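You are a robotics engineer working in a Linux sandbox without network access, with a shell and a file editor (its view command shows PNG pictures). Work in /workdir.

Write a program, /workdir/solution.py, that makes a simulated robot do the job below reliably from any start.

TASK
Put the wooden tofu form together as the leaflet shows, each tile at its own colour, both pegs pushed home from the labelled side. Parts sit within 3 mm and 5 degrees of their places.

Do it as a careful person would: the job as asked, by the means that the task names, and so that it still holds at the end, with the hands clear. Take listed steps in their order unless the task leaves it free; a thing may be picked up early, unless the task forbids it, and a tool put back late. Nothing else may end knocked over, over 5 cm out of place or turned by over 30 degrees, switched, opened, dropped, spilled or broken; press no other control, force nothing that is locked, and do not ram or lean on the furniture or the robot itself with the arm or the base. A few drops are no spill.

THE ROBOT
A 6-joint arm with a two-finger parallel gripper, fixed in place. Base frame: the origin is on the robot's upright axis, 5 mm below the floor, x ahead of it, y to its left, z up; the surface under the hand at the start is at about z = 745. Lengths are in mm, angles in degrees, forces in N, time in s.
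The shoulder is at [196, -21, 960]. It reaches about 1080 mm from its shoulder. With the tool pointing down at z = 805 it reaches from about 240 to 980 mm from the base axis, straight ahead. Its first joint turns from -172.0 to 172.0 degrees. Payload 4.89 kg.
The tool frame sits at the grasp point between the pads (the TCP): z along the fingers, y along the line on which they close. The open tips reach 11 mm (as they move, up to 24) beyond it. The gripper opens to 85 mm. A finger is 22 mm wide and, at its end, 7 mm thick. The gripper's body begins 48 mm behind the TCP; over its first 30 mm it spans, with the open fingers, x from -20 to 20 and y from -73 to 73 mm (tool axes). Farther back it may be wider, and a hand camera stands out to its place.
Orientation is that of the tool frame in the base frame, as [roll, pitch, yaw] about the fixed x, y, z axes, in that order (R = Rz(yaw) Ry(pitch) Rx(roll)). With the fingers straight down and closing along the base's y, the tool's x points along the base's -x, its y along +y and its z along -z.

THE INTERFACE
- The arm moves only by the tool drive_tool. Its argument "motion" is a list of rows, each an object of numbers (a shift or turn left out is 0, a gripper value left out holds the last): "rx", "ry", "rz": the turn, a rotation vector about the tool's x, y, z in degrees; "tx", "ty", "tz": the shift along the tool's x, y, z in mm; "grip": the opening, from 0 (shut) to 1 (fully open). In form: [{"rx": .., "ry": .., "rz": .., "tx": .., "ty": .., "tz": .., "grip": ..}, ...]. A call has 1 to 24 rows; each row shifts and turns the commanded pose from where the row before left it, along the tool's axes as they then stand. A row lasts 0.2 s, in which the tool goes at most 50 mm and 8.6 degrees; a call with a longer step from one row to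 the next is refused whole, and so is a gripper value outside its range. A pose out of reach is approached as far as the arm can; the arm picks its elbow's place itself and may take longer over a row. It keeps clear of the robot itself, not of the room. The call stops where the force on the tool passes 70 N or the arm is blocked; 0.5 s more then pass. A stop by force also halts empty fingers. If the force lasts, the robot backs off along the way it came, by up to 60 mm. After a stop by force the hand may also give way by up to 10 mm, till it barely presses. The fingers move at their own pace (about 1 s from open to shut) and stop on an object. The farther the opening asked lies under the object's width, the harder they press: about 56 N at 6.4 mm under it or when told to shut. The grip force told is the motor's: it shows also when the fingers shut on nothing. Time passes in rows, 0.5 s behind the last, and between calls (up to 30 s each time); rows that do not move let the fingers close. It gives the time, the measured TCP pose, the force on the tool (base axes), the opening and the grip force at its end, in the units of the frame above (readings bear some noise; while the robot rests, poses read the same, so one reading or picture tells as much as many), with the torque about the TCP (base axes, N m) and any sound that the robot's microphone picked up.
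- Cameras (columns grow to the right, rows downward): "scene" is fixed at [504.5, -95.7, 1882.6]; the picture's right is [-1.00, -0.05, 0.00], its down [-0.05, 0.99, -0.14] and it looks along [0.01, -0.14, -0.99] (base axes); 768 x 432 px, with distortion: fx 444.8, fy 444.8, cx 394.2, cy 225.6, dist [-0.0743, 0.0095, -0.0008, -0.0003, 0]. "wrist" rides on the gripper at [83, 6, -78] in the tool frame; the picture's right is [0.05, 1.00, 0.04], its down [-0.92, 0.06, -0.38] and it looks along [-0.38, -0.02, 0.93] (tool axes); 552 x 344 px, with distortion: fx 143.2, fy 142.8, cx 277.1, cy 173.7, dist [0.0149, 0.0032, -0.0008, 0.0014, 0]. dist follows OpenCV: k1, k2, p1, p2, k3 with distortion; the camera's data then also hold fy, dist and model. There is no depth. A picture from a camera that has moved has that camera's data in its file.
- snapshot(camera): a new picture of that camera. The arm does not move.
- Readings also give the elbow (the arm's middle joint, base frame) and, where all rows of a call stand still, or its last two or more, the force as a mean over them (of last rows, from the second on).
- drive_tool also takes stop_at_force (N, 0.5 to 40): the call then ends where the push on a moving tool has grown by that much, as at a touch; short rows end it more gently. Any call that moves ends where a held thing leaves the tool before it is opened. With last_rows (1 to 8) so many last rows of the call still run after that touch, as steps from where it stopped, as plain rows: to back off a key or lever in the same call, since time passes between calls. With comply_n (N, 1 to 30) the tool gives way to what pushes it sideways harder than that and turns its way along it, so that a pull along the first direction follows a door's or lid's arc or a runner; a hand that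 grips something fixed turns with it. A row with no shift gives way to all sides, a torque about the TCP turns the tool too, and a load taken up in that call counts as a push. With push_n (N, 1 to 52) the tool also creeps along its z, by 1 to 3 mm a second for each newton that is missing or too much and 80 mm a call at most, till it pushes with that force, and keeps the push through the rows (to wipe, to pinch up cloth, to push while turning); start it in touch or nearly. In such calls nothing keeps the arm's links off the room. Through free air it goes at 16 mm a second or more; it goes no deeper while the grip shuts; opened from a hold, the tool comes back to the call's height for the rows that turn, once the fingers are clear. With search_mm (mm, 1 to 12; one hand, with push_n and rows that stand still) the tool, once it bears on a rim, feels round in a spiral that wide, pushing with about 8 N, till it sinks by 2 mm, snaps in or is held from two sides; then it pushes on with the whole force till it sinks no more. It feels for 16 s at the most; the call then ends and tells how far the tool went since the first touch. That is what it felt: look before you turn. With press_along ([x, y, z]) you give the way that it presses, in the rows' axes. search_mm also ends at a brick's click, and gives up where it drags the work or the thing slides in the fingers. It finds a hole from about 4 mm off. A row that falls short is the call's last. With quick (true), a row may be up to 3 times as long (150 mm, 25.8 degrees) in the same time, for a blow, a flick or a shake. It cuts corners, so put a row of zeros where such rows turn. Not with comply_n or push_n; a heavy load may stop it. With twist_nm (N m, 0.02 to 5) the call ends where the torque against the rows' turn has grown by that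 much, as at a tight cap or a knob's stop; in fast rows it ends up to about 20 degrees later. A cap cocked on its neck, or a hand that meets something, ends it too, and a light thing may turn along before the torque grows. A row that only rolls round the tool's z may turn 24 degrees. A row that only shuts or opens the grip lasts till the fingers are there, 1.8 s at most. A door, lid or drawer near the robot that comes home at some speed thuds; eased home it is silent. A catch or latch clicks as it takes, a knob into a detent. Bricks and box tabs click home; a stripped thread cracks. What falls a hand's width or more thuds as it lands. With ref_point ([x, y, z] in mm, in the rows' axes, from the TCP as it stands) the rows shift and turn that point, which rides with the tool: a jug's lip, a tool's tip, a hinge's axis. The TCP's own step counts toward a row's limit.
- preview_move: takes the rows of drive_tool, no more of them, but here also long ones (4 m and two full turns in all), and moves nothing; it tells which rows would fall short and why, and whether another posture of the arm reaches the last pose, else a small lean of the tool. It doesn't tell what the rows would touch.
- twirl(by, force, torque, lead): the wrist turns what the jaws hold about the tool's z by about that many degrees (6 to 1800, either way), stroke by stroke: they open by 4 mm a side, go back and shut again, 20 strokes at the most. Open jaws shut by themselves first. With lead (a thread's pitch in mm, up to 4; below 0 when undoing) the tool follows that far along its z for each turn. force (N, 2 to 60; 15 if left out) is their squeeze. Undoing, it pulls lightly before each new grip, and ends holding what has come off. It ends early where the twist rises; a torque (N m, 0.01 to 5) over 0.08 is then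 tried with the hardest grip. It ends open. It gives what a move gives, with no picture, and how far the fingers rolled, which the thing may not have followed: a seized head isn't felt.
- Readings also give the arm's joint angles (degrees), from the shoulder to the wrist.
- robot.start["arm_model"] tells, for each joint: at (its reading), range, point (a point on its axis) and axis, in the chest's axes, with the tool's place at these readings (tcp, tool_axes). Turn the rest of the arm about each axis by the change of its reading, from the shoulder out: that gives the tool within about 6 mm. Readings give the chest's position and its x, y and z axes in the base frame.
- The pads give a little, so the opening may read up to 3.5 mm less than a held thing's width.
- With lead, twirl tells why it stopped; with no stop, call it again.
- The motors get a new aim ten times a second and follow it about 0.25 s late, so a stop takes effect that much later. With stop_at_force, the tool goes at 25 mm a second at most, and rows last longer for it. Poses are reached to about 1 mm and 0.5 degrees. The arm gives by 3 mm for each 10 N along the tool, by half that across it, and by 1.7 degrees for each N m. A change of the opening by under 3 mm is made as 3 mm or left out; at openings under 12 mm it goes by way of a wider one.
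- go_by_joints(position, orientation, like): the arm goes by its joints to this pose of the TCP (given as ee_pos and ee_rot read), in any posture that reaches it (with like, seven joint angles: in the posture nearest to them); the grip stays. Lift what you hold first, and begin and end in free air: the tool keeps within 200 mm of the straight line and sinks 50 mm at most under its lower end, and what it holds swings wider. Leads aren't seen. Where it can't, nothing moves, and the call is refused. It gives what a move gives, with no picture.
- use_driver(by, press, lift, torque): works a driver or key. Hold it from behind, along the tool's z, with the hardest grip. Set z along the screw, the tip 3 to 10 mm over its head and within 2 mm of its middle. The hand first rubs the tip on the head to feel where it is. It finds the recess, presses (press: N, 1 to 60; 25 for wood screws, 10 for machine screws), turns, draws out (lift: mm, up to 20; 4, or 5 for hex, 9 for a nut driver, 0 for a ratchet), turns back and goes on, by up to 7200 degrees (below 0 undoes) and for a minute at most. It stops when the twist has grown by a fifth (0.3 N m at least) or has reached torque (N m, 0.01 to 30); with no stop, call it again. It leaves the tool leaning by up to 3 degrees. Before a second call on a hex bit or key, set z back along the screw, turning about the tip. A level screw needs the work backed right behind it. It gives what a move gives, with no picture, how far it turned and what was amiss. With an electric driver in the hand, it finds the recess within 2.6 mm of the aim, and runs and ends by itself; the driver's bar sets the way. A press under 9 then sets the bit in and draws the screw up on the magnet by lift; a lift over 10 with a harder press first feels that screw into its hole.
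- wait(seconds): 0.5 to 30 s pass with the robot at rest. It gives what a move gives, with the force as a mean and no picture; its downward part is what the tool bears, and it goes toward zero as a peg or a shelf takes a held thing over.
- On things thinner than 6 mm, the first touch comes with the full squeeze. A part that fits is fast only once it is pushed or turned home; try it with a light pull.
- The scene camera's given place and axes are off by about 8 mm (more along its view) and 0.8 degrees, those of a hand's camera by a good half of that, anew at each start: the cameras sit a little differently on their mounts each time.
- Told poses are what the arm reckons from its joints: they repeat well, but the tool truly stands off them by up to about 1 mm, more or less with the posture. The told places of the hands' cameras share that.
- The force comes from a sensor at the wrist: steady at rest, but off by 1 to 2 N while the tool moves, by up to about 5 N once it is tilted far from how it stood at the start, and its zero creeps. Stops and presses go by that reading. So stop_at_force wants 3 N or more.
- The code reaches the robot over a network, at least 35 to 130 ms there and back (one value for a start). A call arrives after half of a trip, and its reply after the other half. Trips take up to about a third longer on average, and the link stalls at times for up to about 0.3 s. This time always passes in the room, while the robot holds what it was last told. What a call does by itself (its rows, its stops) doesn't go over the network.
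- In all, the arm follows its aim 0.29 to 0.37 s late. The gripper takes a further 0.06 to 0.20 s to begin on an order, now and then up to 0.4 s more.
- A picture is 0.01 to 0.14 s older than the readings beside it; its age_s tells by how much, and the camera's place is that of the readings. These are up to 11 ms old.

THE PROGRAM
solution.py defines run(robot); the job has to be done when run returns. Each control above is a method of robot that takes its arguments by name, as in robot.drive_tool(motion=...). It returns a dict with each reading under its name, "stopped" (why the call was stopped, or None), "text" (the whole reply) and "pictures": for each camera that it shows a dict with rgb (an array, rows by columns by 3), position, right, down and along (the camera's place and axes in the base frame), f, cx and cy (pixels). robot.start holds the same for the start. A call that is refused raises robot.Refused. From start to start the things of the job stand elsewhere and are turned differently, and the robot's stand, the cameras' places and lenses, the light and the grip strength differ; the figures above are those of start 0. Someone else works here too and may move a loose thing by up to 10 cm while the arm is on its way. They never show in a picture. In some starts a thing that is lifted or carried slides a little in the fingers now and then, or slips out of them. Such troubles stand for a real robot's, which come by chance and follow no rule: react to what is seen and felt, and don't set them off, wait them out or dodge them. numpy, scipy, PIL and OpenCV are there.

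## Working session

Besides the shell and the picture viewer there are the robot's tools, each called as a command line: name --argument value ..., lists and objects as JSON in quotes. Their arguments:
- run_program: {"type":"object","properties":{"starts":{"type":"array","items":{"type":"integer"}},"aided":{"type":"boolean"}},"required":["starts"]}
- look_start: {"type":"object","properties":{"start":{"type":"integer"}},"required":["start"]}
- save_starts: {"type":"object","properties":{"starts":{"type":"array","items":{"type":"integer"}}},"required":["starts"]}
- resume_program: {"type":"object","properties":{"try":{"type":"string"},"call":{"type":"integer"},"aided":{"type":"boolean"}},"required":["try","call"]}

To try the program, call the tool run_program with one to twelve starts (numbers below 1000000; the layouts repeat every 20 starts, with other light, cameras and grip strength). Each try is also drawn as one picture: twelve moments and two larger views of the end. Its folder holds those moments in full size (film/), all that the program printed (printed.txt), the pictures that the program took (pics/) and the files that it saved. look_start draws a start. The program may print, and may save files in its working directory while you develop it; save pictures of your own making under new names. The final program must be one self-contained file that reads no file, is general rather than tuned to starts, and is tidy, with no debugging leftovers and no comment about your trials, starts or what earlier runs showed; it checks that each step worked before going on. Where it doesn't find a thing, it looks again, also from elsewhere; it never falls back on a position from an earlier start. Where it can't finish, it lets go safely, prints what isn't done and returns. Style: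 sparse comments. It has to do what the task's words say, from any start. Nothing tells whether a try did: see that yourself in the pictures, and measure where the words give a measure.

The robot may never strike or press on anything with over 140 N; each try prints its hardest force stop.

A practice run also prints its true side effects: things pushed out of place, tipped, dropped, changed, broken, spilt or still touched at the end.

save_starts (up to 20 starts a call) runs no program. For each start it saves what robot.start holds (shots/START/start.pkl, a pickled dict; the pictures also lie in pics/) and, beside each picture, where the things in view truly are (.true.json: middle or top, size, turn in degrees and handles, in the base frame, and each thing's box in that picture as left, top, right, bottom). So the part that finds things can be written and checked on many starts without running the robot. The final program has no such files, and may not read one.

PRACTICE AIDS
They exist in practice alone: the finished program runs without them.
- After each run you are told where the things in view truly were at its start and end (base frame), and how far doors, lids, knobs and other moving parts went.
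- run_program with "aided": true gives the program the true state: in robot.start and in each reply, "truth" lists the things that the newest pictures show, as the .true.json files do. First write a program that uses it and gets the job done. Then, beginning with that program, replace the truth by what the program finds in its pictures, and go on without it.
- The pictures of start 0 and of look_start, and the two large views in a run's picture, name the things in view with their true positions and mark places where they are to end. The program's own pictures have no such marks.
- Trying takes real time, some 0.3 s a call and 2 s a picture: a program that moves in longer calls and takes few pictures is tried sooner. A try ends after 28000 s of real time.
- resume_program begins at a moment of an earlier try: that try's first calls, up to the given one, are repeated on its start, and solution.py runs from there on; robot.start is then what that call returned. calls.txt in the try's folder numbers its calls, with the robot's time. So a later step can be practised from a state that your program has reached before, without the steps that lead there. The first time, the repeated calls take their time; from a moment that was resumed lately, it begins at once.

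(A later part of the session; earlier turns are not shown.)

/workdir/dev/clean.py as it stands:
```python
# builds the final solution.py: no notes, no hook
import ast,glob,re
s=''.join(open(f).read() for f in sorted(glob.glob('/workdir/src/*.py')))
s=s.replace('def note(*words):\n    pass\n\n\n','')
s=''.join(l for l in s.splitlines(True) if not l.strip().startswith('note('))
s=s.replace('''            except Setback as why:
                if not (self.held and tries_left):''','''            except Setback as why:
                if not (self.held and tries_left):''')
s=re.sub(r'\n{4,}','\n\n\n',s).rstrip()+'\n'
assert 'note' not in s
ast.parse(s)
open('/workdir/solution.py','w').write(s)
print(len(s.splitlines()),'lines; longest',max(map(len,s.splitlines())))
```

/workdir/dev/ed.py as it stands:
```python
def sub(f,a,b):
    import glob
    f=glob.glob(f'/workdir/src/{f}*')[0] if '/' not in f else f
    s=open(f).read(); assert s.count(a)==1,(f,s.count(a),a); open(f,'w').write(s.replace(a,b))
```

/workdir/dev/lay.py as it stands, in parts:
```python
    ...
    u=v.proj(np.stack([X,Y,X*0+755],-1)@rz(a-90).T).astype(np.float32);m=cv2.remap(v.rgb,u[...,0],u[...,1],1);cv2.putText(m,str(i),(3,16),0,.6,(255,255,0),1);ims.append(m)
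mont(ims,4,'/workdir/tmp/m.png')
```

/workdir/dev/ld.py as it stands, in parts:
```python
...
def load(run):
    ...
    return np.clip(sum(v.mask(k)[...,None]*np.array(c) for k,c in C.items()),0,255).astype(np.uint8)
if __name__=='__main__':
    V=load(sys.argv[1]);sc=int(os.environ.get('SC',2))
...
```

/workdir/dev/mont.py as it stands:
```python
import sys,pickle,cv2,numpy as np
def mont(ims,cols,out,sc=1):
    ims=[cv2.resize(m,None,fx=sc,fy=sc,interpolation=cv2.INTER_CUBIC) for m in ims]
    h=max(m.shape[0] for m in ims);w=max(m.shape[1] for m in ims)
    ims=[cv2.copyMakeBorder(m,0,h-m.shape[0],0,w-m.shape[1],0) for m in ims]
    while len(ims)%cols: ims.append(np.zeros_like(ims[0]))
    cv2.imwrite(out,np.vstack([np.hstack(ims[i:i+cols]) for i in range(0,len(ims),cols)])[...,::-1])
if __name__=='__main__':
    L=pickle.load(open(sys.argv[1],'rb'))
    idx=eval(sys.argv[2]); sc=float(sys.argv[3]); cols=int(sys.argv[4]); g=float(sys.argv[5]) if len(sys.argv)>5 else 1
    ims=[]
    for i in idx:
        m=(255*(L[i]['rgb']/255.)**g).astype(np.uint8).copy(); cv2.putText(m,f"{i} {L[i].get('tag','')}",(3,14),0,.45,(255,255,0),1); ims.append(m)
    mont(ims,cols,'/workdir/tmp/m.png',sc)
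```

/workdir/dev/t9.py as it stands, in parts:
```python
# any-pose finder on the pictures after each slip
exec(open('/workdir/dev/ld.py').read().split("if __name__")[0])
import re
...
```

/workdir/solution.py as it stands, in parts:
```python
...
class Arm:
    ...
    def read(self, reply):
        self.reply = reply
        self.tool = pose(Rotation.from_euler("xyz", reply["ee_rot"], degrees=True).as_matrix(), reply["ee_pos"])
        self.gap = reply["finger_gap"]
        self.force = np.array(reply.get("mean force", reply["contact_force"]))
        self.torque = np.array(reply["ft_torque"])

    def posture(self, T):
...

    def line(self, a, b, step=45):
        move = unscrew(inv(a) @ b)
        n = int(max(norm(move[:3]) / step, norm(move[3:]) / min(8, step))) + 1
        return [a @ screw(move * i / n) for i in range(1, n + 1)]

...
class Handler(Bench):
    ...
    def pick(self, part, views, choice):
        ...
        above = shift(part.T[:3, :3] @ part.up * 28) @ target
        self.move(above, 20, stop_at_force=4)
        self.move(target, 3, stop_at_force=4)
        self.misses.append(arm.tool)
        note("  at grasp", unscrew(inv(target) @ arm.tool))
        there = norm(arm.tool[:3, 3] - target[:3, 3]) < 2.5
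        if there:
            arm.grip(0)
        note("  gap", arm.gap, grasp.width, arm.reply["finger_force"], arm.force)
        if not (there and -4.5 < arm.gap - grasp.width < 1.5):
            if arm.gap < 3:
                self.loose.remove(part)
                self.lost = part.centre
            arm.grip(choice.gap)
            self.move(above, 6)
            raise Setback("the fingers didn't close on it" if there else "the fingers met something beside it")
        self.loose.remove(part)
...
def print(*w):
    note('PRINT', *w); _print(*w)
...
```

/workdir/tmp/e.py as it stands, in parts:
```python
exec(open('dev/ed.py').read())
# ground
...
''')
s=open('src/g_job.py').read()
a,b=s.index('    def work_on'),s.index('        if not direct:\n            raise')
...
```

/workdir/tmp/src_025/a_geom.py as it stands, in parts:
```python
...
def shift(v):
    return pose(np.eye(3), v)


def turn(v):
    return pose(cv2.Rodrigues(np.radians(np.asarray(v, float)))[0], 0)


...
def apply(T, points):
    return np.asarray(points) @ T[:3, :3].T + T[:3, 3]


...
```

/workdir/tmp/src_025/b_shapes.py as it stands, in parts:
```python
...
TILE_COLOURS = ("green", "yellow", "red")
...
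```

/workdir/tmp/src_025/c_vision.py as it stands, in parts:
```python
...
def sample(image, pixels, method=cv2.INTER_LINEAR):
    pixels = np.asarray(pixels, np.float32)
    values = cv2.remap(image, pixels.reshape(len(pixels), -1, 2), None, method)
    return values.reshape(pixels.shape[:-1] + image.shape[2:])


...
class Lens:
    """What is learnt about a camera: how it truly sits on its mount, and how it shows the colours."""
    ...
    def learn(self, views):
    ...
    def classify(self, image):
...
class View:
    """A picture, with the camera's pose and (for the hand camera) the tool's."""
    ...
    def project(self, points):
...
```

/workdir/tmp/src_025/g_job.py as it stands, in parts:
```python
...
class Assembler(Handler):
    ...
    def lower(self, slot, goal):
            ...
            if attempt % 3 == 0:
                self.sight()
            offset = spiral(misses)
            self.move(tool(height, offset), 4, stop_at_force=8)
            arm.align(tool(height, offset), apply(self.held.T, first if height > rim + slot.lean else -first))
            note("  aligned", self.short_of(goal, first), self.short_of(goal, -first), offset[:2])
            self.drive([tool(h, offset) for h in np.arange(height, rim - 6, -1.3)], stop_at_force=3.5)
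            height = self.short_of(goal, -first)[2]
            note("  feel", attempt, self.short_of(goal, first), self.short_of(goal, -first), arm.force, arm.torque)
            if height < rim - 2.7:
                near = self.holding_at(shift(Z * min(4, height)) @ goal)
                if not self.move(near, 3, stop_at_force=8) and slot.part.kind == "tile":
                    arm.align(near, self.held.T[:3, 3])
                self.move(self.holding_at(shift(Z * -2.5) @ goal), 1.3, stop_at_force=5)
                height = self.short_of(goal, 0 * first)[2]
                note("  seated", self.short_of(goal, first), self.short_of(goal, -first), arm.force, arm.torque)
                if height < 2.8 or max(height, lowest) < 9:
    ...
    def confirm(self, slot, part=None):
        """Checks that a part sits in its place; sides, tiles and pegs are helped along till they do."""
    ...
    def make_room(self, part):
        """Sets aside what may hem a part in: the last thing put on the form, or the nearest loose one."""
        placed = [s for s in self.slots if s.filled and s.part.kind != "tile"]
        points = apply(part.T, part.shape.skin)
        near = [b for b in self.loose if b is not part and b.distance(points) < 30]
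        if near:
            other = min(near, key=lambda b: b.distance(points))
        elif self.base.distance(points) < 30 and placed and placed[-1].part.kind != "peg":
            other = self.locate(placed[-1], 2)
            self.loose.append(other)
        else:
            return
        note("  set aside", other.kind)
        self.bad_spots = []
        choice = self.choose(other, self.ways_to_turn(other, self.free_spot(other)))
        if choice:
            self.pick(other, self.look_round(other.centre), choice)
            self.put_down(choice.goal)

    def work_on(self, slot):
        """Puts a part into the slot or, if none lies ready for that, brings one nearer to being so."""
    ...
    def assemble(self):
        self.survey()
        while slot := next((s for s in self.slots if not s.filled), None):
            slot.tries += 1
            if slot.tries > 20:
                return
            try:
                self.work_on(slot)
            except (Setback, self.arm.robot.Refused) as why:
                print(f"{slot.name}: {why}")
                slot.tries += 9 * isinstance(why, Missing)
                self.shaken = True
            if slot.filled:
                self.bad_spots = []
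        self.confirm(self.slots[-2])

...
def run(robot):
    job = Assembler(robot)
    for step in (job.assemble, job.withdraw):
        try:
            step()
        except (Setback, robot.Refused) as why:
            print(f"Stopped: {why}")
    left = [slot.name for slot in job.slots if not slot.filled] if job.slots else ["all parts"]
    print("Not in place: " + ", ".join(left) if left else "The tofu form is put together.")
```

View /workdir/tmp/o.png

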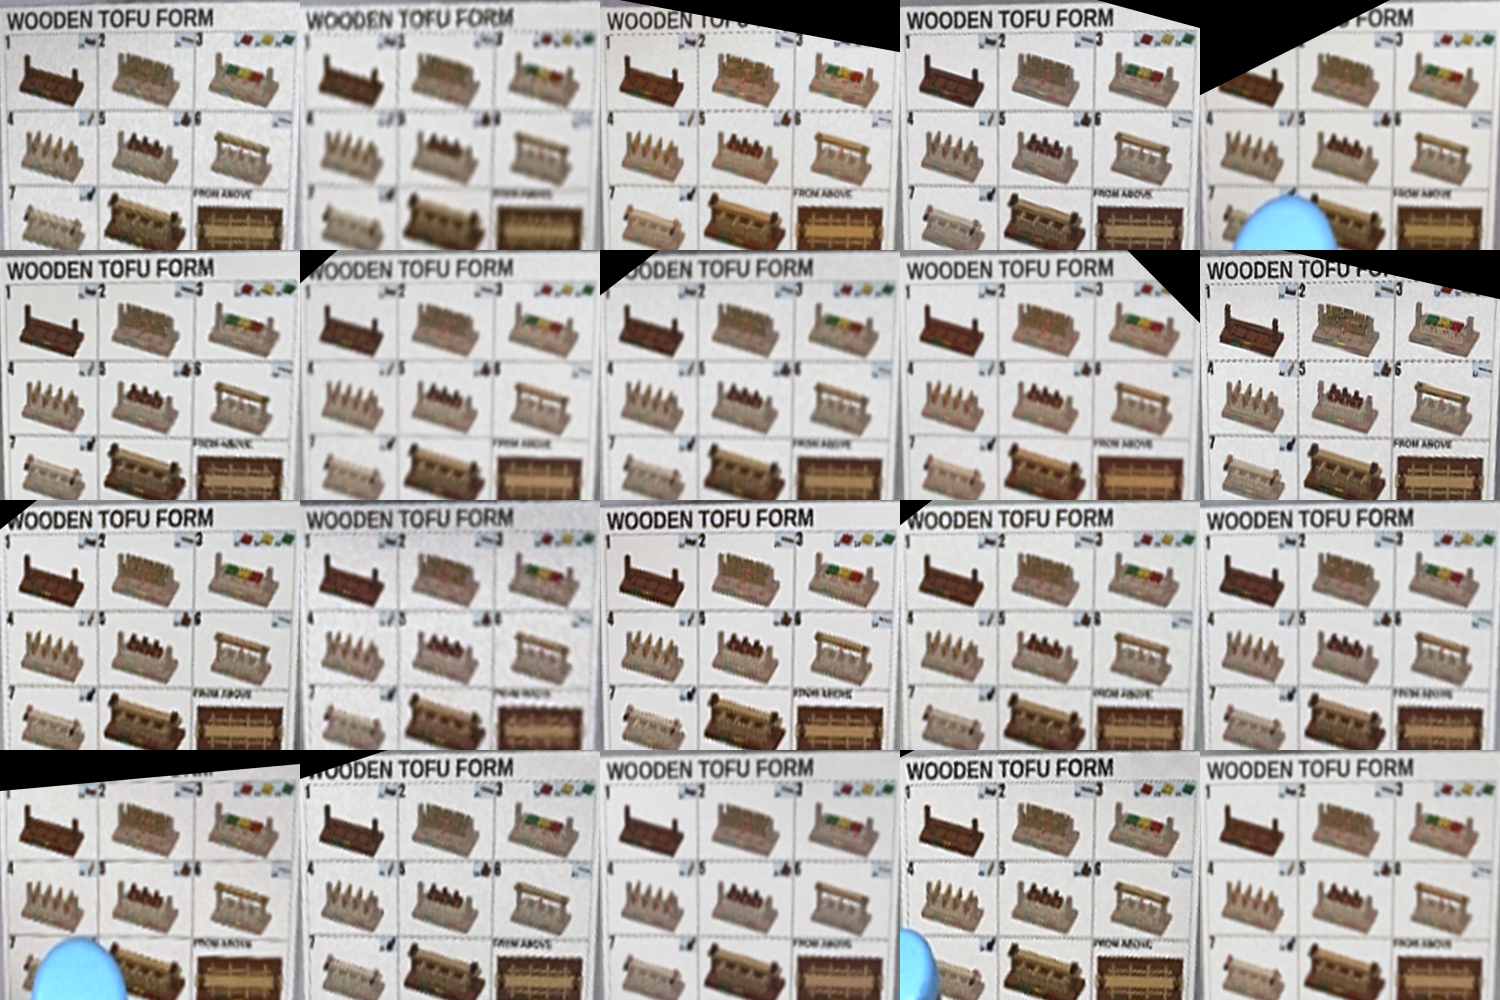

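```bash
cd /workdir && python3 - <<'E'
exec(open('dev/ed.py').read())
sub('d','''        self.torque = np.array(reply["ft_torque"])\n''','')
s=open('src/g_job.py').read().replace(', arm.force, arm.torque)',', arm.force)');open('src/g_job.py','w').write(s)
sub('g','''                self.work_on(slot)
            except (Setback, self.arm.robot.Refused) as why:''','''                self.work_on(slot)
                if slot is self.slots[-1] and slot.filled:  # pushing the second peg may have shifted the first
                    self.confirm(self.slots[-2])
            except (Setback, ValueError, self.arm.robot.Refused) as why:''')
sub('g','''                self.bad_spots = []
        self.confirm(self.slots[-2])
''','''                self.bad_spots = []
''')
sub('g','''        except (Setback, robot.Refused) as why:
            print(f"Stopped''','''        except Exception as why:
            print(f"Stopped''')
E
python3 dev/clean.py && python3 - <<'E'
import ast,collections,re
src=open('/workdir/solution.py').read();t=ast.parse(src)
loads=collections.Counter(n.id for n in ast.walk(t) if isinstance(n,ast.Name) and isinstance(n.ctx,ast.Load))
attrs=collections.Counter(n.attr for n in ast.walk(t) if isinstance(n,ast.Attribute) and isinstance(n.ctx,ast.Load))
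for n in ast.walk(t):
    if isinstance(n,(ast.FunctionDef,ast.ClassDef)) and not loads[n.name] and not attrs[n.name]: print('unused def',n.name)
    if isinstance(n,ast.Attribute) and isinstance(n.ctx,ast.Store) and not attrs[n.attr]: print('unused attr',n.attr,n.lineno)
    if isinstance(n,(ast.Import,ast.ImportFrom)):
        for a in n.names:
            if not loads[a.asname or a.name]: print('unused import',a.name)
    if isinstance(n,ast.FunctionDef):
        L={m.id for m in ast.walk(n) if isinstance(m,ast.Name) and isinstance(m.ctx,ast.Load)}
        S={m.id for m in ast.walk(n) if isinstance(m,ast.Name) and isinstance(m.ctx,ast.Store)}|{a.arg for a in n.args.args}|{h.name for h in ast.walk(n) if isinstance(h,ast.ExceptHandler) and h.name}
        if S-L-{'_'}: print(n.name,S-L-{'_'})
for n in t.body:
    if isinstance(n,ast.Assign):
        for m in ast.walk(n.targets[0]):
            if isinstance(m,ast.Name) and not loads[m.id]: print('unused const',m.id)
print([l for l in src.splitlines() if '#' in l and '----' not in l])
print(re.findall(r'open\(|truth|pickle',src))
E
```

```text
1894 lines; longest 130
unused def run
line {'self'}
push_peg {'slot'}
["# Solids and cut-outs at the kit's nominal size; the scale of the kit at hand is measured.", '            # Edges that lie close together in the picture blur into one.', '        # The leaflet stands at the back, and its white margin looks like bare table.', '        # The kit is spread out along the table.', '# Where a part can be pinched to turn it over: a point, the axis across, the width.', '# The axes that may point up when a part is put down, by the quarter turns that it then still needs.', '# The bar is let go half over, and falls flat.', '        if held.kind == "peg":  # its height is found by touch',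 "        # Tiles are let go at the ribs' height. The hand is too wide to go down beside a post,", '        # so the outer ones are laid on the inner rib and then slid off it.', "        # First low, till the peg's tip meets the finger behind the hole; then with that finger above the hole.", '        # Till a cross board holds them, a light knock tips the sides.', '                if slot is self.slots[-1] and slot.filled:  # pushing the second peg may have shifted the first']
[]
```

```bash
cd /workdir && python3 - <<'E'
exec(open('dev/ed.py').read())
sub('d','''    def line(self, a, b, step=45):''','''    @staticmethod
    def line(a, b, step=45):''')
E
python3 dev/clean.py && python3 -c "import solution" && tail -45 solution.py && cat dev/final.py
```

```text
1895 lines; longest 130
        views = self.find_base()
        shown = label_colours(self.base, views)
        order = max(itertools.permutations(range(3)), key=lambda p: shown[range(3), p].sum())
        self.slots = make_slots(self.shapes, [TILE_COLOURS[i] for i in order])
        plan = Plan(views, self.base.centre, 750)
        self.take_stock(plan)
        self.ground = Ground(plan, self.table, self.bodies(), self.arm.shoulder)

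    def assemble(self):
        self.survey()
        while slot := next((s for s in self.slots if not s.filled), None):
            slot.tries += 1
            if slot.tries > 20:
                return
            try:
                self.work_on(slot)
                if slot is self.slots[-1] and slot.filled:  # pushing the second peg may have shifted the first
                    self.confirm(self.slots[-2])
            except (Setback, ValueError, self.arm.robot.Refused) as why:
                print(f"{slot.name}: {why}")
                slot.tries += 9 * isinstance(why, Missing)
                self.shaken = True
            if slot.filled:
                self.bad_spots = []

    def withdraw(self):
        """Puts down whatever is still held, and takes the hand clear."""
        if self.held:
            try:
                self.put_down()
            except Setback:
                self.move(shift(Z * (self.table - self.arm.aim[2, 3])) @ self.arm.aim, 4, stop_at_force=4)
                self.let_go()
        self.move(self.raised(self.arm.aim), 25)


def run(robot):
    job = Assembler(robot)
    for step in (job.assemble, job.withdraw):
        try:
            step()
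        except Exception as why:
            print(f"Stopped: {why}")
    left = [slot.name for slot in job.slots if not slot.filled] if job.slots else ["all parts"]
    print("Not in place: " + ", ".join(left) if left else "The tofu form is put together.")
import sys,pickle,glob,numpy as np
np.set_printoptions(suppress=True,precision=1,linewidth=200)
for r in sorted(glob.glob(f'/workdir/runs/{sys.argv[1]}*')):
    d=pickle.load(open(r+'/log.pkl','rb'));s=d['log'][-1]['bodies'][0][3]
    seats={'side':[(0,y,45) for y in(30,-30)],'tile':[(x,0,26) for x in(-60,0,60)],'cross':[(x,0,48) for x in(-90,-30,30,90)],'block':[(x,0,61) for x in(-60,0,60)],'press bar':[(0,0,98)],'peg':[(x,2,115.5) for x in(-128,128)]}
    res={}
    for l in d['log']:
        tr=l['truth'] or [];b=[t for t in tr if t['name']=='mould base']
        if not b: continue
        b=b[0];a=np.radians(b['yaw']);R=np.array([[np.cos(a),np.sin(a),0],[-np.sin(a),np.cos(a),0],[0,0,1]])
        for t in tr:
            for k,S in seats.items():
                if k in t['name'] and 'mould tile' not in t['name']:
                    p=R@(np.array(t['centre'])-b['centre'])+[0,0,65*s]
                    for q in S:
                        if np.linalg.norm(p-np.array(q)*s)<15: res[k,q]=(p-np.array(q)*s,t['tilt'],(t['yaw']-b['yaw']+45)%90-45)
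    print(r.split('/')[-1],len(res),' '.join(f"{k[-4:]} {max([np.linalg.norm(v[0]) for kk,v in res.items() if kk[0]==k],default=-1):.1f}/{max([np.hypot(v[1],v[2]) for kk,v in res.items() if kk[0]==k],default=-1):.1f}" for k in seats),*[v[0] for kk,v in res.items() if kk[0]=='peg'])
```

run_program --starts '[200,201,202,203,204,205,206,207,208,209]' --aided false

```text
start 200: the program ran to its end; ended at 1354 s after 818 calls; force stops 0; side effects: none; picture: runs/026_start200/film.png
truly, at the start (base frame, mm): mould base middle [625.0, -291.0, 813.0], turned -141.0 degrees; mould side middle [917.0, -118.0, 779.0], turned 42.0 degrees; mould side middle [890.0, -82.0, 779.0], turned 50.0 degrees; green pattern tile middle [192.0, -476.0, 762.0], turned 160.0 degrees; press block middle [596.0, -520.0, 775.0], turned 121.0 degrees; yellow pattern tile middle [367.0, -349.0, 768.0], turned -87.0 degrees; press block middle [349.0, -462.0, 783.0], turned 152.0 degrees; red pattern tile middle [278.0, -379.0, 759.0], turned -155.0 degrees; press block middle [284.0, -548.0, 783.0], turned -144.0 degrees; cross board middle [474.0, -529.0, 776.0], turned 36.0 degrees; cross board middle [446.0, -465.0, 776.0], turned 38.0 degrees; cross board middle [377.0, -599.0, 776.0], turned 42.0 degrees; cross board middle [324.0, -575.0, 776.0], turned 42.0 degrees; press bar middle [847.0, -31.0, 761.0], turned 54.0 degrees; locking peg middle [833.0, 149.0, 754.0], turned 172.0 degrees; locking peg middle [736.0, 31.0, 754.0], turned 157.0 degrees
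truly, at the end (base frame, mm): mould base middle [629.0, -297.0, 813.0], turned -141.0 degrees; mould side middle [609.0, -272.0, 792.0], turned 39.0 degrees; mould side middle [649.0, -321.0, 792.0], turned 39.0 degrees; press block middle [679.0, -256.0, 808.0], turned 39.0 degrees; press block middle [629.0, -296.0, 808.0], turned 39.0 degrees; press block middle [580.0, -336.0, 808.0], turned 129.0 degrees; cross board middle [605.0, -316.0, 795.0], turned -51.0 degrees; cross board middle [654.0, -277.0, 795.0], turned -51.0 degrees; cross board middle [703.0, -237.0, 795.0], turned -51.0 degrees; cross board middle [556.0, -356.0, 795.0], turned -51.0 degrees; press bar middle [630.0, -297.0, 847.0], turned 39.0 degrees; locking peg middle [735.0, -213.0, 865.0], turned -141.0 degrees; locking peg middle [526.0, -383.0, 865.0], turned -141.0 degrees; mould leaflet middle [821.0, -588.0, 877.0], turned -155.0 degrees; mould bar board middle [858.0, -51.0, 755.0], turned -138.0 degrees
press block: it slipped out of the fingers
press block: it slipped out of the fingers
press bar: it slipped out of the fingers
The tofu form is put together.

start 201: the program ran to its end; ended at 1416 s after 864 calls; force stops 0; side effects: none; picture: runs/026_start201/film.png
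truly, at the start (base frame, mm): mould base middle [487.0, -431.0, 807.0], turned -44.0 degrees; mould side middle [338.0, -632.0, 777.0], turned 50.0 degrees; mould side middle [303.0, -602.0, 777.0], turned 50.0 degrees; green pattern tile middle [122.0, -542.0, 752.0], turned -157.0 degrees; press block middle [429.0, -653.0, 773.0], turned -143.0 degrees; yellow pattern tile middle [760.0, 2.0, 767.0], turned 9.0 degrees; press block middle [735.0, -78.0, 781.0], turned -118.0 degrees; red pattern tile middle [197.0, -424.0, 752.0], turned 67.0 degrees; press block middle [659.0, -126.0, 781.0], turned -83.0 degrees; cross board middle [842.0, -126.0, 774.0], turned 39.0 degrees; cross board middle [816.0, -94.0, 774.0], turned 64.0 degrees; cross board middle [741.0, -208.0, 774.0], turned 39.0 degrees; cross board middle [715.0, -176.0, 774.0], turned 39.0 degrees; press bar middle [245.0, -564.0, 761.0], turned 59.0 degrees; locking peg middle [690.0, 44.0, 755.0], turned -86.0 degrees; locking peg middle [555.0, -159.0, 755.0], turned -57.0 degrees
truly, at the end (base frame, mm): mould base middle [489.0, -429.0, 807.0], turned -43.0 degrees; mould side middle [470.0, -449.0, 788.0], turned 137.0 degrees; mould side middle [508.0, -408.0, 788.0], turned 137.0 degrees; press block middle [489.0, -429.0, 803.0], turned -43.0 degrees; press block middle [448.0, -391.0, 803.0], turned -43.0 degrees; press block middle [530.0, -468.0, 803.0], turned 47.0 degrees; cross board middle [510.0, -448.0, 791.0], turned -133.0 degrees; cross board middle [469.0, -410.0, 791.0], turned -133.0 degrees; cross board middle [551.0, -486.0, 791.0], turned -133.0 degrees; cross board middle [428.0, -372.0, 791.0], turned -133.0 degrees; press bar middle [490.0, -430.0, 837.0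], turned 137.0 degrees; locking peg middle [578.0, -509.0, 853.0], turned -43.0 degrees; locking peg middle [403.0, -347.0, 854.0], turned -43.0 degrees; mould bar board middle [278.0, -581.0, 756.0], turned -130.0 degrees; mould leaflet middle [736.0, -631.0, 879.0], turned -126.0 degrees
mould side: it slipped out of the fingers
red tile: it is no longer where it was
The tofu form is put together.

start 202: the program ran to its end; ended at 1305 s after 795 calls; force stops 0; side effects: none; picture: runs/026_start202/film.png
truly, at the start (base frame, mm): mould base middle [713.0, -309.0, 805.0], turned -139.0 degrees; mould side middle [973.0, -70.0, 771.0], turned 52.0 degrees; mould side middle [907.0, -32.0, 771.0], turned 47.0 degrees; green pattern tile middle [274.0, -546.0, 749.0], turned 99.0 degrees; press block middle [368.0, -362.0, 767.0], turned 31.0 degrees; yellow pattern tile middle [469.0, -347.0, 756.0], turned -120.0 degrees; press block middle [445.0, -503.0, 775.0], turned -81.0 degrees; red pattern tile middle [392.0, -446.0, 760.0], turned -133.0 degrees; press block middle [389.0, -577.0, 775.0], turned 124.0 degrees; cross board middle [578.0, -519.0, 768.0], turned -134.0 degrees; cross board middle [544.0, -487.0, 768.0], turned 47.0 degrees; cross board middle [478.0, -627.0, 768.0], turned 47.0 degrees; cross board middle [443.0, -595.0, 768.0], turned 47.0 degrees; press bar middle [905.0, 23.0, 753.0], turned 48.0 degrees; locking peg middle [907.0, 157.0, 754.0], turned 114.0 degrees; locking peg middle [786.0, -2.0, 754.0], turned 45.0 degrees
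truly, at the end (base frame, mm): mould base middle [711.0, -307.0, 805.0], turned -138.0 degrees; mould side middle [690.0, -283.0, 784.0], turned -138.0 degrees; mould side middle [733.0, -330.0, 784.0], turned 42.0 degrees; press block middle [712.0, -307.0, 801.0], turned -49.0 degrees; press block middle [758.0, -265.0, 801.0], turned 131.0 degrees; press block middle [664.0, -348.0, 801.0], turned 42.0 degrees; cross board middle [735.0, -286.0, 787.0], turned 132.0 degrees; cross board middle [641.0, -369.0, 787.0], turned -48.0 degrees; cross board middle [688.0, -327.0, 787.0], turned -48.0 degrees; cross board middle [782.0, -243.0, 787.0], turned -49.0 degrees; press bar middle [712.0, -307.0, 839.0], turned 42.0 degrees; locking peg middle [612.0, -398.0, 857.0], turned -138.0 degrees; locking peg middle [813.0, -219.0, 858.0], turned -138.0 degrees; mould leaflet middle [939.0, -532.0, 869.0], turned -148.0 degrees; mould bar board middle [903.0, -15.0, 747.0], turned -128.0 degrees
cross board: it slipped out of the fingers
press block: it slipped out of the fingers
The tofu form is put together.

start 203: the program ran to its end; ended at 1211 s after 725 calls; force stops 0; side effects: none; picture: runs/026_start203/film.png
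truly, at the start (base frame, mm): mould base middle [676.0, -311.0, 802.0], turned -140.0 degrees; mould side middle [853.0, -41.0, 770.0], turned 44.0 degrees; mould side middle [819.0, -6.0, 770.0], turned 44.0 degrees; green pattern tile middle [253.0, -490.0, 744.0], turned 106.0 degrees; press block middle [474.0, -313.0, 766.0], turned -121.0 degrees; yellow pattern tile middle [412.0, -277.0, 744.0], turned 49.0 degrees; press block middle [424.0, -515.0, 774.0], turned 121.0 degrees; red pattern tile middle [321.0, -407.0, 744.0], turned -45.0 degrees; press block middle [375.0, -564.0, 774.0], turned -38.0 degrees; cross board middle [544.0, -522.0, 768.0], turned 32.0 degrees; cross board middle [504.0, -506.0, 768.0], turned 45.0 degrees; cross board middle [438.0, -632.0, 768.0], turned 45.0 degrees; cross board middle [429.0, -600.0, 768.0], turned 36.0 degrees; press bar middle [814.0, 73.0, 754.0], turned -150.0 degrees; locking peg middle [765.0, 139.0, 755.0], turned 33.0 degrees; locking peg middle [604.0, -93.0, 747.0], turned 152.0 degrees
truly, at the end (base frame, mm): mould base middle [677.0, -311.0, 802.0], turned -140.0 degrees; mould side middle [696.0, -334.0, 782.0], turned 40.0 degrees; mould side middle [658.0, -289.0, 782.0], turned 40.0 degrees; press block middle [721.0, -274.0, 797.0], turned 130.0 degrees; press block middle [633.0, -350.0, 797.0], turned 40.0 degrees; press block middle [677.0, -312.0, 797.0], turned -140.0 degrees; cross board middle [699.0, -293.0, 785.0], turned -50.0 degrees; cross board middle [655.0, -331.0, 785.0], turned -50.0 degrees; cross board middle [743.0, -256.0, 785.0], turned 130.0 degrees; cross board middle [611.0, -368.0, 785.0], turned -50.0 degrees; press bar middle [677.0, -311.0, 833.0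], turned -140.0 degrees; locking peg middle [772.0, -232.0, 850.0], turned -140.0 degrees; locking peg middle [583.0, -393.0, 850.0], turned -140.0 degrees; mould leaflet middle [873.0, -517.0, 871.0], turned -135.0 degrees; mould bar board middle [795.0, 18.0, 748.0], turned -136.0 degrees; mould tile board middle [422.0, -519.0, 748.0], turned -135.0 degrees
The tofu form is put together.

start 204: the program ran to its end; ended at 1412 s after 863 calls; force stops 0; side effects: none; picture: runs/026_start204/film.png
truly, at the start (base frame, mm): mould base middle [605.0, -369.0, 812.0], turned -112.0 degrees; mould side middle [813.0, -111.0, 781.0], turned 48.0 degrees; mould side middle [777.0, -79.0, 781.0], turned 48.0 degrees; green pattern tile middle [105.0, -534.0, 755.0], turned 40.0 degrees; press block middle [479.0, -593.0, 777.0], turned -151.0 degrees; yellow pattern tile middle [308.0, -401.0, 770.0], turned 163.0 degrees; press block middle [314.0, -522.0, 784.0], turned 141.0 degrees; red pattern tile middle [241.0, -374.0, 755.0], turned 153.0 degrees; press block middle [243.0, -590.0, 784.0], turned 108.0 degrees; cross board middle [425.0, -548.0, 778.0], turned 52.0 degrees; cross board middle [403.0, -512.0, 778.0], turned 48.0 degrees; cross board middle [344.0, -642.0, 778.0], turned 48.0 degrees; cross board middle [311.0, -612.0, 778.0], turned 48.0 degrees; press bar middle [708.0, -29.0, 764.0], turned -124.0 degrees; locking peg middle [675.0, 74.0, 757.0], turned 173.0 degrees; locking peg middle [476.0, -189.0, 757.0], turned -126.0 degrees
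truly, at the end (base frame, mm): mould base middle [608.0, -371.0, 812.0], turned -110.0 degrees; mould side middle [635.0, -381.0, 792.0], turned -110.0 degrees; mould side middle [581.0, -361.0, 792.0], turned -110.0 degrees; press block middle [628.0, -317.0, 807.0], turned -20.0 degrees; press block middle [588.0, -426.0, 807.0], turned -110.0 degrees; press block middle [608.0, -371.0, 807.0], turned -111.0 degrees; cross board middle [618.0, -344.0, 795.0], turned 160.0 degrees; cross board middle [598.0, -398.0, 795.0], turned 160.0 degrees; cross board middle [577.0, -453.0, 795.0], turned 159.0 degrees; cross board middle [639.0, -290.0, 795.0], turned -20.0 degrees; press bar middle [608.0, -371.0, 843.0], turned 70.0 degrees; locking peg middle [652.0, -256.0, 860.0], turned -110.0 degrees; mould bar board middle [752.0, -56.0, 758.0], turned -132.0 degrees; mould leaflet middle [775.0, -558.0, 881.0], turned -142.0 degrees
cross board: it slipped out of the fingers
cross board: the fingers met something beside it
The tofu form is put together.

start 205: the program ran to its end; ended at 1228 s after 722 calls; force stops 0; side effects: none; picture: runs/026_start205/film.png
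truly, at the start (base frame, mm): mould base middle [630.0, -126.0, 815.0], turned -12.0 degrees; mould side middle [803.0, 153.0, 781.0], turned -121.0 degrees; mould side middle [770.0, 166.0, 781.0], turned 59.0 degrees; green pattern tile middle [218.0, -345.0, 753.0], turned 56.0 degrees; press block middle [347.0, -547.0, 777.0], turned 164.0 degrees; yellow pattern tile middle [328.0, -157.0, 753.0], turned 76.0 degrees; press block middle [377.0, -356.0, 785.0], turned 172.0 degrees; red pattern tile middle [275.0, -250.0, 753.0], turned -43.0 degrees; press block middle [343.0, -423.0, 785.0], turned -21.0 degrees; cross board middle [520.0, -344.0, 778.0], turned 60.0 degrees; cross board middle [480.0, -321.0, 778.0], turned 61.0 degrees; cross board middle [448.0, -470.0, 778.0], turned 60.0 degrees; cross board middle [408.0, -447.0, 778.0], turned 60.0 degrees; press bar middle [699.0, 198.0, 764.0], turned 60.0 degrees; locking peg middle [727.0, 346.0, 765.0], turned -179.0 degrees; locking peg middle [576.0, 228.0, 757.0], turned 136.0 degrees
truly, at the end (base frame, mm): mould base middle [630.0, -126.0, 815.0], turned -12.0 degrees; mould side middle [636.0, -95.0, 794.0], turned 168.0 degrees; mould side middle [624.0, -156.0, 794.0], turned 168.0 degrees; press block middle [569.0, -113.0, 810.0], turned -12.0 degrees; press block middle [691.0, -139.0, 810.0], turned -12.0 degrees; press block middle [630.0, -126.0, 810.0], turned 168.0 degrees; cross board middle [599.0, -119.0, 797.0], turned -102.0 degrees; cross board middle [722.0, -145.0, 797.0], turned -102.0 degrees; cross board middle [660.0, -132.0, 797.0], turned -102.0 degrees; cross board middle [539.0, -106.0, 797.0], turned -102.0 degrees; press bar middle [630.0, -126.0, 849.0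], turned 168.0 degrees; locking peg middle [500.0, -97.0, 867.0], turned -12.0 degrees; locking peg middle [760.0, -151.0, 867.0], turned -12.0 degrees; mould leaflet middle [900.0, -296.0, 880.0], turned -132.0 degrees; mould tile board middle [399.0, -358.0, 758.0], turned -120.0 degrees
The tofu form is put together.

start 206: the program ran to its end; ended at 1234 s after 758 calls; force stops 0; side effects: none; picture: runs/026_start206/film.png
truly, at the start (base frame, mm): mould base middle [743.0, -113.0, 798.0], turned -32.0 degrees; mould side middle [958.0, 105.0, 768.0], turned 62.0 degrees; mould side middle [916.0, 128.0, 768.0], turned 62.0 degrees; green pattern tile middle [448.0, -450.0, 757.0], turned -119.0 degrees; press block middle [405.0, -356.0, 764.0], turned -130.0 degrees; yellow pattern tile middle [547.0, -173.0, 742.0], turned 60.0 degrees; press block middle [571.0, -376.0, 771.0], turned -47.0 degrees; red pattern tile middle [484.0, -250.0, 742.0], turned -177.0 degrees; press block middle [512.0, -470.0, 771.0], turned 135.0 degrees; cross board middle [670.0, -402.0, 765.0], turned 61.0 degrees; cross board middle [640.0, -368.0, 765.0], turned 61.0 degrees; cross board middle [604.0, -520.0, 765.0], turned 61.0 degrees; cross board middle [566.0, -499.0, 765.0], turned 61.0 degrees; press bar middle [865.0, 155.0, 751.0], turned -126.0 degrees; locking peg middle [847.0, 263.0, 752.0], turned -79.0 degrees; locking peg middle [746.0, 185.0, 744.0], turned 144.0 degrees
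truly, at the end (base frame, mm): mould base middle [746.0, -107.0, 798.0], turned -32.0 degrees; mould side middle [731.0, -132.0, 779.0], turned 148.0 degrees; mould side middle [761.0, -83.0, 779.0], turned -32.0 degrees; press block middle [698.0, -77.0, 794.0], turned 148.0 degrees; press block middle [746.0, -108.0, 794.0], turned -122.0 degrees; press block middle [795.0, -138.0, 794.0], turned 58.0 degrees; cross board middle [673.0, -62.0, 782.0], turned 59.0 degrees; cross board middle [722.0, -92.0, 782.0], turned -122.0 degrees; cross board middle [820.0, -153.0, 782.0], turned 59.0 degrees; cross board middle [771.0, -122.0, 782.0], turned -122.0 degrees; press bar middle [746.0, -108.0, 830.0], turned 148.0 degrees; locking peg middle [852.0, -172.0, 847.0], turned -32.0 degrees; locking peg middle [642.0, -40.0, 847.0], turned -32.0 degrees; mould bar board middle [886.0, 144.0, 745.0], turned -118.0 degrees
The tofu form is put together.

start 207: the program ran to its end; ended at 1601 s after 1286 calls; force stops 0; side effects: none; picture: runs/026_start207/film.png
truly, at the start (base frame, mm): mould base middle [487.0, -411.0, 807.0], turned 130.0 degrees; mould side middle [750.0, -275.0, 773.0], turned 35.0 degrees; mould side middle [720.0, -232.0, 773.0], turned 35.0 degrees; green pattern tile middle [28.0, -544.0, 749.0], turned -90.0 degrees; press block middle [467.0, -672.0, 768.0], turned -141.0 degrees; yellow pattern tile middle [108.0, -457.0, 744.0], turned 17.0 degrees; press block middle [186.0, -594.0, 777.0], turned 172.0 degrees; red pattern tile middle [140.0, -535.0, 761.0], turned -148.0 degrees; press block middle [82.0, -635.0, 777.0], turned 10.0 degrees; cross board middle [301.0, -655.0, 770.0], turned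 32.0 degrees; cross board middle [276.0, -615.0, 770.0], turned -172.0 degrees; cross board middle [176.0, -733.0, 770.0], turned 32.0 degrees; cross board middle [176.0, -700.0, 770.0], turned 30.0 degrees; press bar middle [684.0, -180.0, 755.0], turned -158.0 degrees; locking peg middle [761.0, -37.0, 756.0], turned 37.0 degrees; locking peg middle [622.0, -138.0, 756.0], turned -71.0 degrees
truly, at the end (base frame, mm): mould base middle [485.0, -412.0, 807.0], turned 130.0 degrees; mould side middle [461.0, -432.0, 785.0], turned -50.0 degrees; mould side middle [510.0, -391.0, 785.0], turned -50.0 degrees; press block middle [526.0, -460.0, 802.0], turned -140.0 degrees; press block middle [444.0, -363.0, 802.0], turned 130.0 degrees; press block middle [486.0, -412.0, 802.0], turned 40.0 degrees; cross board middle [465.0, -387.0, 789.0], turned -140.0 degrees; cross board middle [506.0, -436.0, 789.0], turned 40.0 degrees; cross board middle [547.0, -484.0, 789.0], turned 40.0 degrees; cross board middle [424.0, -338.0, 789.0], turned 40.0 degrees; press bar middle [485.0, -412.0, 841.0], turned 130.0 degrees; locking peg middle [397.0, -310.0, 859.0], turned 130.0 degrees; locking peg middle [571.0, -516.0, 859.0], turned 130.0 degrees; mould leaflet middle [640.0, -757.0, 871.0], turned -146.0 degrees; mould tile board middle [186.0, -609.0, 749.0], turned -148.0 degrees
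green tile: the fingers met something beside it
The tofu form is put together.

start 208: the program ran to its end; ended at 1320 s after 752 calls; force stops 0; side effects: none; picture: runs/026_start208/film.png
truly, at the start (base frame, mm): mould base middle [505.0, -424.0, 801.0], turned -154.0 degrees; mould side middle [780.0, -274.0, 771.0], turned 30.0 degrees; mould side middle [757.0, -233.0, 771.0], turned 30.0 degrees; green pattern tile middle [10.0, -612.0, 746.0], turned 64.0 degrees; press block middle [383.0, -288.0, 767.0], turned -76.0 degrees; yellow pattern tile middle [230.0, -485.0, 761.0], turned 16.0 degrees; press block middle [181.0, -601.0, 775.0], turned 150.0 degrees; red pattern tile middle [102.0, -460.0, 746.0], turned -164.0 degrees; press block middle [112.0, -643.0, 775.0], turned 42.0 degrees; cross board middle [287.0, -615.0, 768.0], turned 39.0 degrees; cross board middle [274.0, -595.0, 768.0], turned 36.0 degrees; cross board middle [192.0, -706.0, 768.0], turned 36.0 degrees; cross board middle [168.0, -672.0, 768.0], turned 36.0 degrees; press bar middle [736.0, -205.0, 755.0], turned 30.0 degrees; locking peg middle [642.0, -93.0, 749.0], turned -14.0 degrees; locking peg middle [652.0, -163.0, 756.0], turned -31.0 degrees
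truly, at the end (base frame, mm): mould base middle [509.0, -431.0, 801.0], turned -154.0 degrees; mould side middle [521.0, -456.0, 782.0], turned 26.0 degrees; mould side middle [497.0, -406.0, 782.0], turned 26.0 degrees; press block middle [559.0, -407.0, 797.0], turned -154.0 degrees; press block middle [458.0, -455.0, 797.0], turned 26.0 degrees; press block middle [509.0, -431.0, 797.0], turned -64.0 degrees; cross board middle [584.0, -394.0, 785.0], turned 116.0 degrees; cross board middle [433.0, -467.0, 785.0], turned -64.0 degrees; cross board middle [534.0, -419.0, 785.0], turned -64.0 degrees; cross board middle [483.0, -443.0, 785.0], turned -64.0 degrees; press bar middle [509.0, -432.0, 831.0], turned -154.0 degrees; locking peg middle [617.0, -381.0, 848.0], turned -154.0 degrees; locking peg middle [401.0, -485.0, 848.0], turned -154.0 degrees; mould leaflet middle [594.0, -747.0, 873.0], turned -136.0 degrees; mould bar board middle [740.0, -205.0, 750.0], turned -150.0 degrees
press bar: the fingers met something beside it
The tofu form is put together.

start 209: the program ran to its end; ended at 1329 s after 792 calls; force stops 0; side effects: none; picture: runs/026_start209/film.png
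truly, at the start (base frame, mm): mould base middle [675.0, -335.0, 806.0], turned -135.0 degrees; mould side middle [921.0, -125.0, 775.0], turned 45.0 degrees; mould side middle [899.0, -105.0, 775.0], turned 44.0 degrees; green pattern tile middle [179.0, -528.0, 749.0], turned 64.0 degrees; press block middle [693.0, -514.0, 771.0], turned 32.0 degrees; yellow pattern tile middle [366.0, -349.0, 749.0], turned 172.0 degrees; press block middle [434.0, -482.0, 779.0], turned -169.0 degrees; red pattern tile middle [301.0, -411.0, 749.0], turned 9.0 degrees; press block middle [321.0, -549.0, 779.0], turned 31.0 degrees; cross board middle [523.0, -546.0, 772.0], turned 39.0 degrees; cross board middle [495.0, -512.0, 772.0], turned 39.0 degrees; cross board middle [411.0, -638.0, 772.0], turned 40.0 degrees; cross board middle [390.0, -598.0, 772.0], turned 39.0 degrees; press bar middle [872.0, -68.0, 759.0], turned 47.0 degrees; locking peg middle [866.0, 12.0, 760.0], turned -39.0 degrees; locking peg middle [635.0, -112.0, 752.0], turned 55.0 degrees
truly, at the end (base frame, mm): mould base middle [682.0, -341.0, 806.0], turned -135.0 degrees; mould side middle [702.0, -362.0, 787.0], turned 45.0 degrees; mould side middle [661.0, -320.0, 787.0], turned 44.0 degrees; press block middle [723.0, -300.0, 802.0], turned -46.0 degrees; press block middle [682.0, -340.0, 802.0], turned 134.0 degrees; press block middle [640.0, -382.0, 802.0], turned -45.0 degrees; cross board middle [661.0, -361.0, 790.0], turned -45.0 degrees; cross board middle [743.0, -280.0, 790.0], turned 135.0 degrees; cross board middle [702.0, -321.0, 790.0], turned -46.0 degrees; cross board middle [619.0, -402.0, 790.0], turned -45.0 degrees; press bar middle [682.0, -341.0, 838.0],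 turned 44.0 degrees; locking peg middle [771.0, -255.0, 855.0], turned -136.0 degrees; locking peg middle [594.0, -429.0, 854.0], turned -135.0 degrees; mould leaflet middle [832.0, -647.0, 876.0], turned -142.0 degrees; mould bar board middle [875.0, -80.0, 753.0], turned -136.0 degrees; mould tile board middle [412.0, -518.0, 753.0], turned -141.0 degrees
The tofu form is put together.
```

```bash
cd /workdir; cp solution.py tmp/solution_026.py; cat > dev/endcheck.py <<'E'
import numpy as np
def check(name,base,rows):
    a=np.radians(base[3]);R=np.array([[np.cos(a),np.sin(a),0],[-np.sin(a),np.cos(a),0],[0,0,1]])
    seats={'s':[(0,y,45) for y in(30,-30)],'c':[(x,0,48) for x in(-90,-30,30,90)],'k':[(x,0,61) for x in(-60,0,60)],'b':[(0,0,98)],'p':[(x,2,115.5) for x in(-128,128)]}
    P=[];Q=[];Yw=[]
    for k,r in rows:
        p=R@(np.array(r[:3])-base[:3]);q=min((np.array(q)-[0,0,65] for q in seats[k]),key=lambda q:np.linalg.norm(p-q));P.append(p);Q.append(q)
        Yw.append(abs((r[3]-base[3]+180)%360-180) if k=='p' else abs((r[3]-base[3]+45)%90-45))
    P=np.array(P);Q=np.array(Q);s=(P*Q).sum()/(Q*Q).sum();e=np.linalg.norm(P-s*Q,axis=1)
    print(name,len(rows),'scale %.3f'%s,'worst %.1f mm (%s), yaw %d'%(e.max(),rows[e.argmax()][0],max(Yw)))
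def parse(txt):
    for line in txt.strip().splitlines():
        name,rest=line.split(':');v=[list(map(float,x.split())) for x in rest.split(';')]
        check(name,np.array(v[0]),list(zip('sskkkccccbpp',v[1:])))
E
python3 - <<'E'
exec(open('dev/endcheck.py').read())
parse('''
200:629 -297 813 -141;609 -272 792 39;649 -321 792 39;679 -256 808 39;629 -296 808 39;580 -336 808 129;605 -316 795 -51;654 -277 795 -51;703 -237 795 -51;556 -356 795 -51;630 -297 847 39;735 -213 865 -141;526 -383 865 -141
201:489 -429 807 -43;470 -449 788 137;508 -408 788 137;489 -429 803 -43;448 -391 803 -43;530 -468 803 47;510 -448 791 -133;469 -410 791 -133;551 -486 791 -133;428 -372 791 -133;490 -430 837 137;578 -509 853 -43;403 -347 854 -43
202:711 -307 805 -138;690 -283 784 -138;733 -330 784 42;712 -307 801 -49;758 -265 801 131;664 -348 801 42;735 -286 787 132;641 -369 787 -48;688 -327 787 -48;782 -243 787 -49;712 -307 839 42;612 -398 857 -138;813 -219 858 -138
203:677 -311 802 -140;696 -334 782 40;658 -289 782 40;721 -274 797 130;633 -350 797 40;677 -312 797 -140;699 -293 785 -50;655 -331 785 -50;743 -256 785 130;611 -368 785 -50;677 -311 833 -140;772 -232 850 -140;583 -393 850 -140
204:608 -371 812 -110;635 -381 792 -110;581 -361 792 -110;628 -317 807 -20;588 -426 807 -110;608 -371 807 -111;618 -344 795 160;598 -398 795 160;577 -453 795 159;639 -290 795 -20;608 -371 843 70;652 -256 860 -110
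205:630 -126 815 -12;636 -95 794 168;624 -156 794 168;569 -113 810 -12;691 -139 810 -12;630 -126 810 168;599 -119 797 -102;722 -145 797 -102;660 -132 797 -102;539 -106 797 -102;630 -126 849 168;500 -97 867 -12;760 -151 867 -12
206:746 -107 798 -32;731 -132 779 148;761 -83 779 -32;698 -77 794 148;746 -108 794 -122;795 -138 794 58;673 -62 782 59;722 -92 782 -122;820 -153 782 59;771 -122 782 -122;746 -108 830 148;852 -172 847 -32;642 -40 847 -32
207:485 -412 807 130;461 -432 785 -50;510 -391 785 -50;526 -460 802 -140;444 -363 802 130;486 -412 802 40;465 -387 789 -140;506 -436 789 40;547 -484 789 40;424 -338 789 40;485 -412 841 130;397 -310 859 130;571 -516 859 130
208:509 -431 801 -154;521 -456 782 26;497 -406 782 26;559 -407 797 -154;458 -455 797 26;509 -431 797 -64;584 -394 785 116;433 -467 785 -64;534 -419 785 -64;483 -443 785 -64;509 -432 831 -154;617 -381 848 -154;401 -485 848 -154
209:682 -341 806 -135;702 -362 787 45;661 -320 787 44;723 -300 802 -46;682 -340 802 134;640 -382 802 -45;661 -361 790 -45;743 -280 790 135;702 -321 790 -46;619 -402 790 -45;682 -341 838 44;771 -255 855 -136;594 -429 854 -135
''')
E
head -30 runs/026_start207/calls.txt | cut -c1-200; ls runs/026_start207/pics | head; awk '{print $3,$4}' runs/026_start207/calls.txt | cut -c1-20 | sed 's/(.*//' | sort | uniq -c | sort -rn | head
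```

```text
200 12 scale 1.051 worst 1.8 mm (k), yaw 0
201 12 scale 0.931 worst 1.6 mm (b), yaw 0
202 12 scale 1.049 worst 1.2 mm (p), yaw 1
203 12 scale 0.967 worst 2.1 mm (k), yaw 0
204 11 scale 0.966 worst 1.6 mm (c), yaw 1
205 12 scale 1.038 worst 0.9 mm (p), yaw 0
206 12 scale 0.964 worst 1.3 mm (p), yaw 1
207 12 scale 1.055 worst 1.7 mm (p), yaw 0
208 12 scale 0.934 worst 1.4 mm (p), yaw 0
209 12 scale 0.967 worst 2.2 mm (p), yaw 1
1 5.7 s drive_tool
2 5.7 s snapshot
3 7.9 s drive_tool
4 7.9 s snapshot
5 10.1 s drive_tool
6 10.1 s snapshot
7 12.5 s drive_tool
8 12.5 s snapshot
9 15.1 s drive_tool
10 15.2 s snapshot
11 18.6 s drive_tool
12 18.6 s snapshot
13 21.8 s drive_tool
14 21.9 s snapshot
15 25.6 s drive_tool
16 25.7 s snapshot
17 28.0 s drive_tool
18 28.1 s snapshot
19 31.4 s drive_tool
20 31.5 s snapshot
21 34.8 s drive_tool
22 34.9 s snapshot
23 40.4 s drive_tool
24 41.6 s drive_tool
25 41.6 s snapshot
26 45.4 s drive_tool
27 45.5 s snapshot
28 47.4 s drive_tool
29 47.5 s snapshot
30 49.4 s drive_tool
000_scene.json
000_scene.png
000_wrist.json
000_wrist.png
003_wrist.json
003_wrist.png
005_wrist.json
005_wrist.png
007_wrist.json
007_wrist.png
    616 s drive_tool
    499 s preview_move
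    171 s snapshot
```

```bash
cd /workdir && cat runs/026_start207/pics/005_wrist.json | head -c 700; cat > dev/endpics.py <<'E'
exec(open('/workdir/dev/ld.py').read().split("if __name__")[0])
import json
def show(run,bases):
    tiles=[];ends=[]
    for s,(x,y,z,yaw,sc) in bases.items():
        P=sorted(glob.glob(f'/workdir/runs/{run}_start{s}/pics/*_wrist.png'),key=lambda p:int(os.path.basename(p).split('_')[0]))
        lens=Lens();V=[View(dict(json.load(open(p[:-3]+'json')),rgb=cv2.imread(p)[...,::-1]),lens) for p in P];lens.learn(V[1:24])
        T=shift([x,y,z-65*sc])@turn(Z*yaw)
        gx,gy=np.meshgrid(np.arange(-100,100,.5),np.arange(45,-85,-.5))
        G=apply(T,np.stack([gx,gy,gx*0+32],-1)*sc);best=[]
        for v in V[30:]:
            o=sample(v.image,v.project(G),cv2.INTER_CUBIC);c=lens.classify(o)
            best.append((min(c[k][40:140,30+120*i:130+120*i].mean() for i,k in enumerate(TILE_COLOURS)),o))
        o=max(best,key=lambda b:b[0])[1]
        f=lambda o:np.clip(255*(o.clip(0)/lens.white*.6)**.8,0,255).astype(np.uint8).copy()
        o=f(o);cv2.putText(o,str(s),(3,18),0,.6,(255,255,255),2);tiles.append(o)
        for v in (V[-4],V[-2]):
            px=v.project(apply(T,np.array([[a,b,c] for a in(-150,150) for b in(-70,70) for c in(0,130)])*sc)).clip(0,v.size-1).astype(int);lo,hi=px.min(0),px.max(0)
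            o=f(v.image[lo[1]:hi[1],lo[0]:hi[0]]);k=min(310/o.shape[0],320/o.shape[1]);o=cv2.resize(o,None,fx=k,fy=k,interpolation=cv2.INTER_CUBIC);cv2.putText(o,str(s),(3,18),0,.6,(255,255,0),2);ends.append(o)
    mont(tiles,4,'/workdir/tmp/o.png');mont(ends,6,'/workdir/tmp/m.png')
E
python3 - <<'E'
exec(open('dev/endpics.py').read())
show('026',{200:(625,-291,813,-141,1.051),201:(487,-431,807,-44,.931),202:(713,-309,805,-139,1.049),203:(676,-311,802,-140,.967),204:(605,-369,812,-112,.966),205:(630,-126,815,-12,1.038),206:(743,-113,798,-32,.964),207:(487,-411,807,130,1.055),208:(505,-424,801,-154,.934),209:(675,-335,806,-135,.967)})
E
```

```text
{"position": [428.7, -330.4, 1103.7], "right": [0.7607, -0.6489, 0.0123], "down": [-0.6438, -0.7519, 0.1421], "along": [-0.083, -0.116, -0.9898], "f": 188.1, "cx": 277.7, "cy": 171.6, "fy": 187.7, "dist": [-0.0549, 0.0045, -0.0003, -0.0003, 0], "model": "radial", "age_s": 0.034}
```

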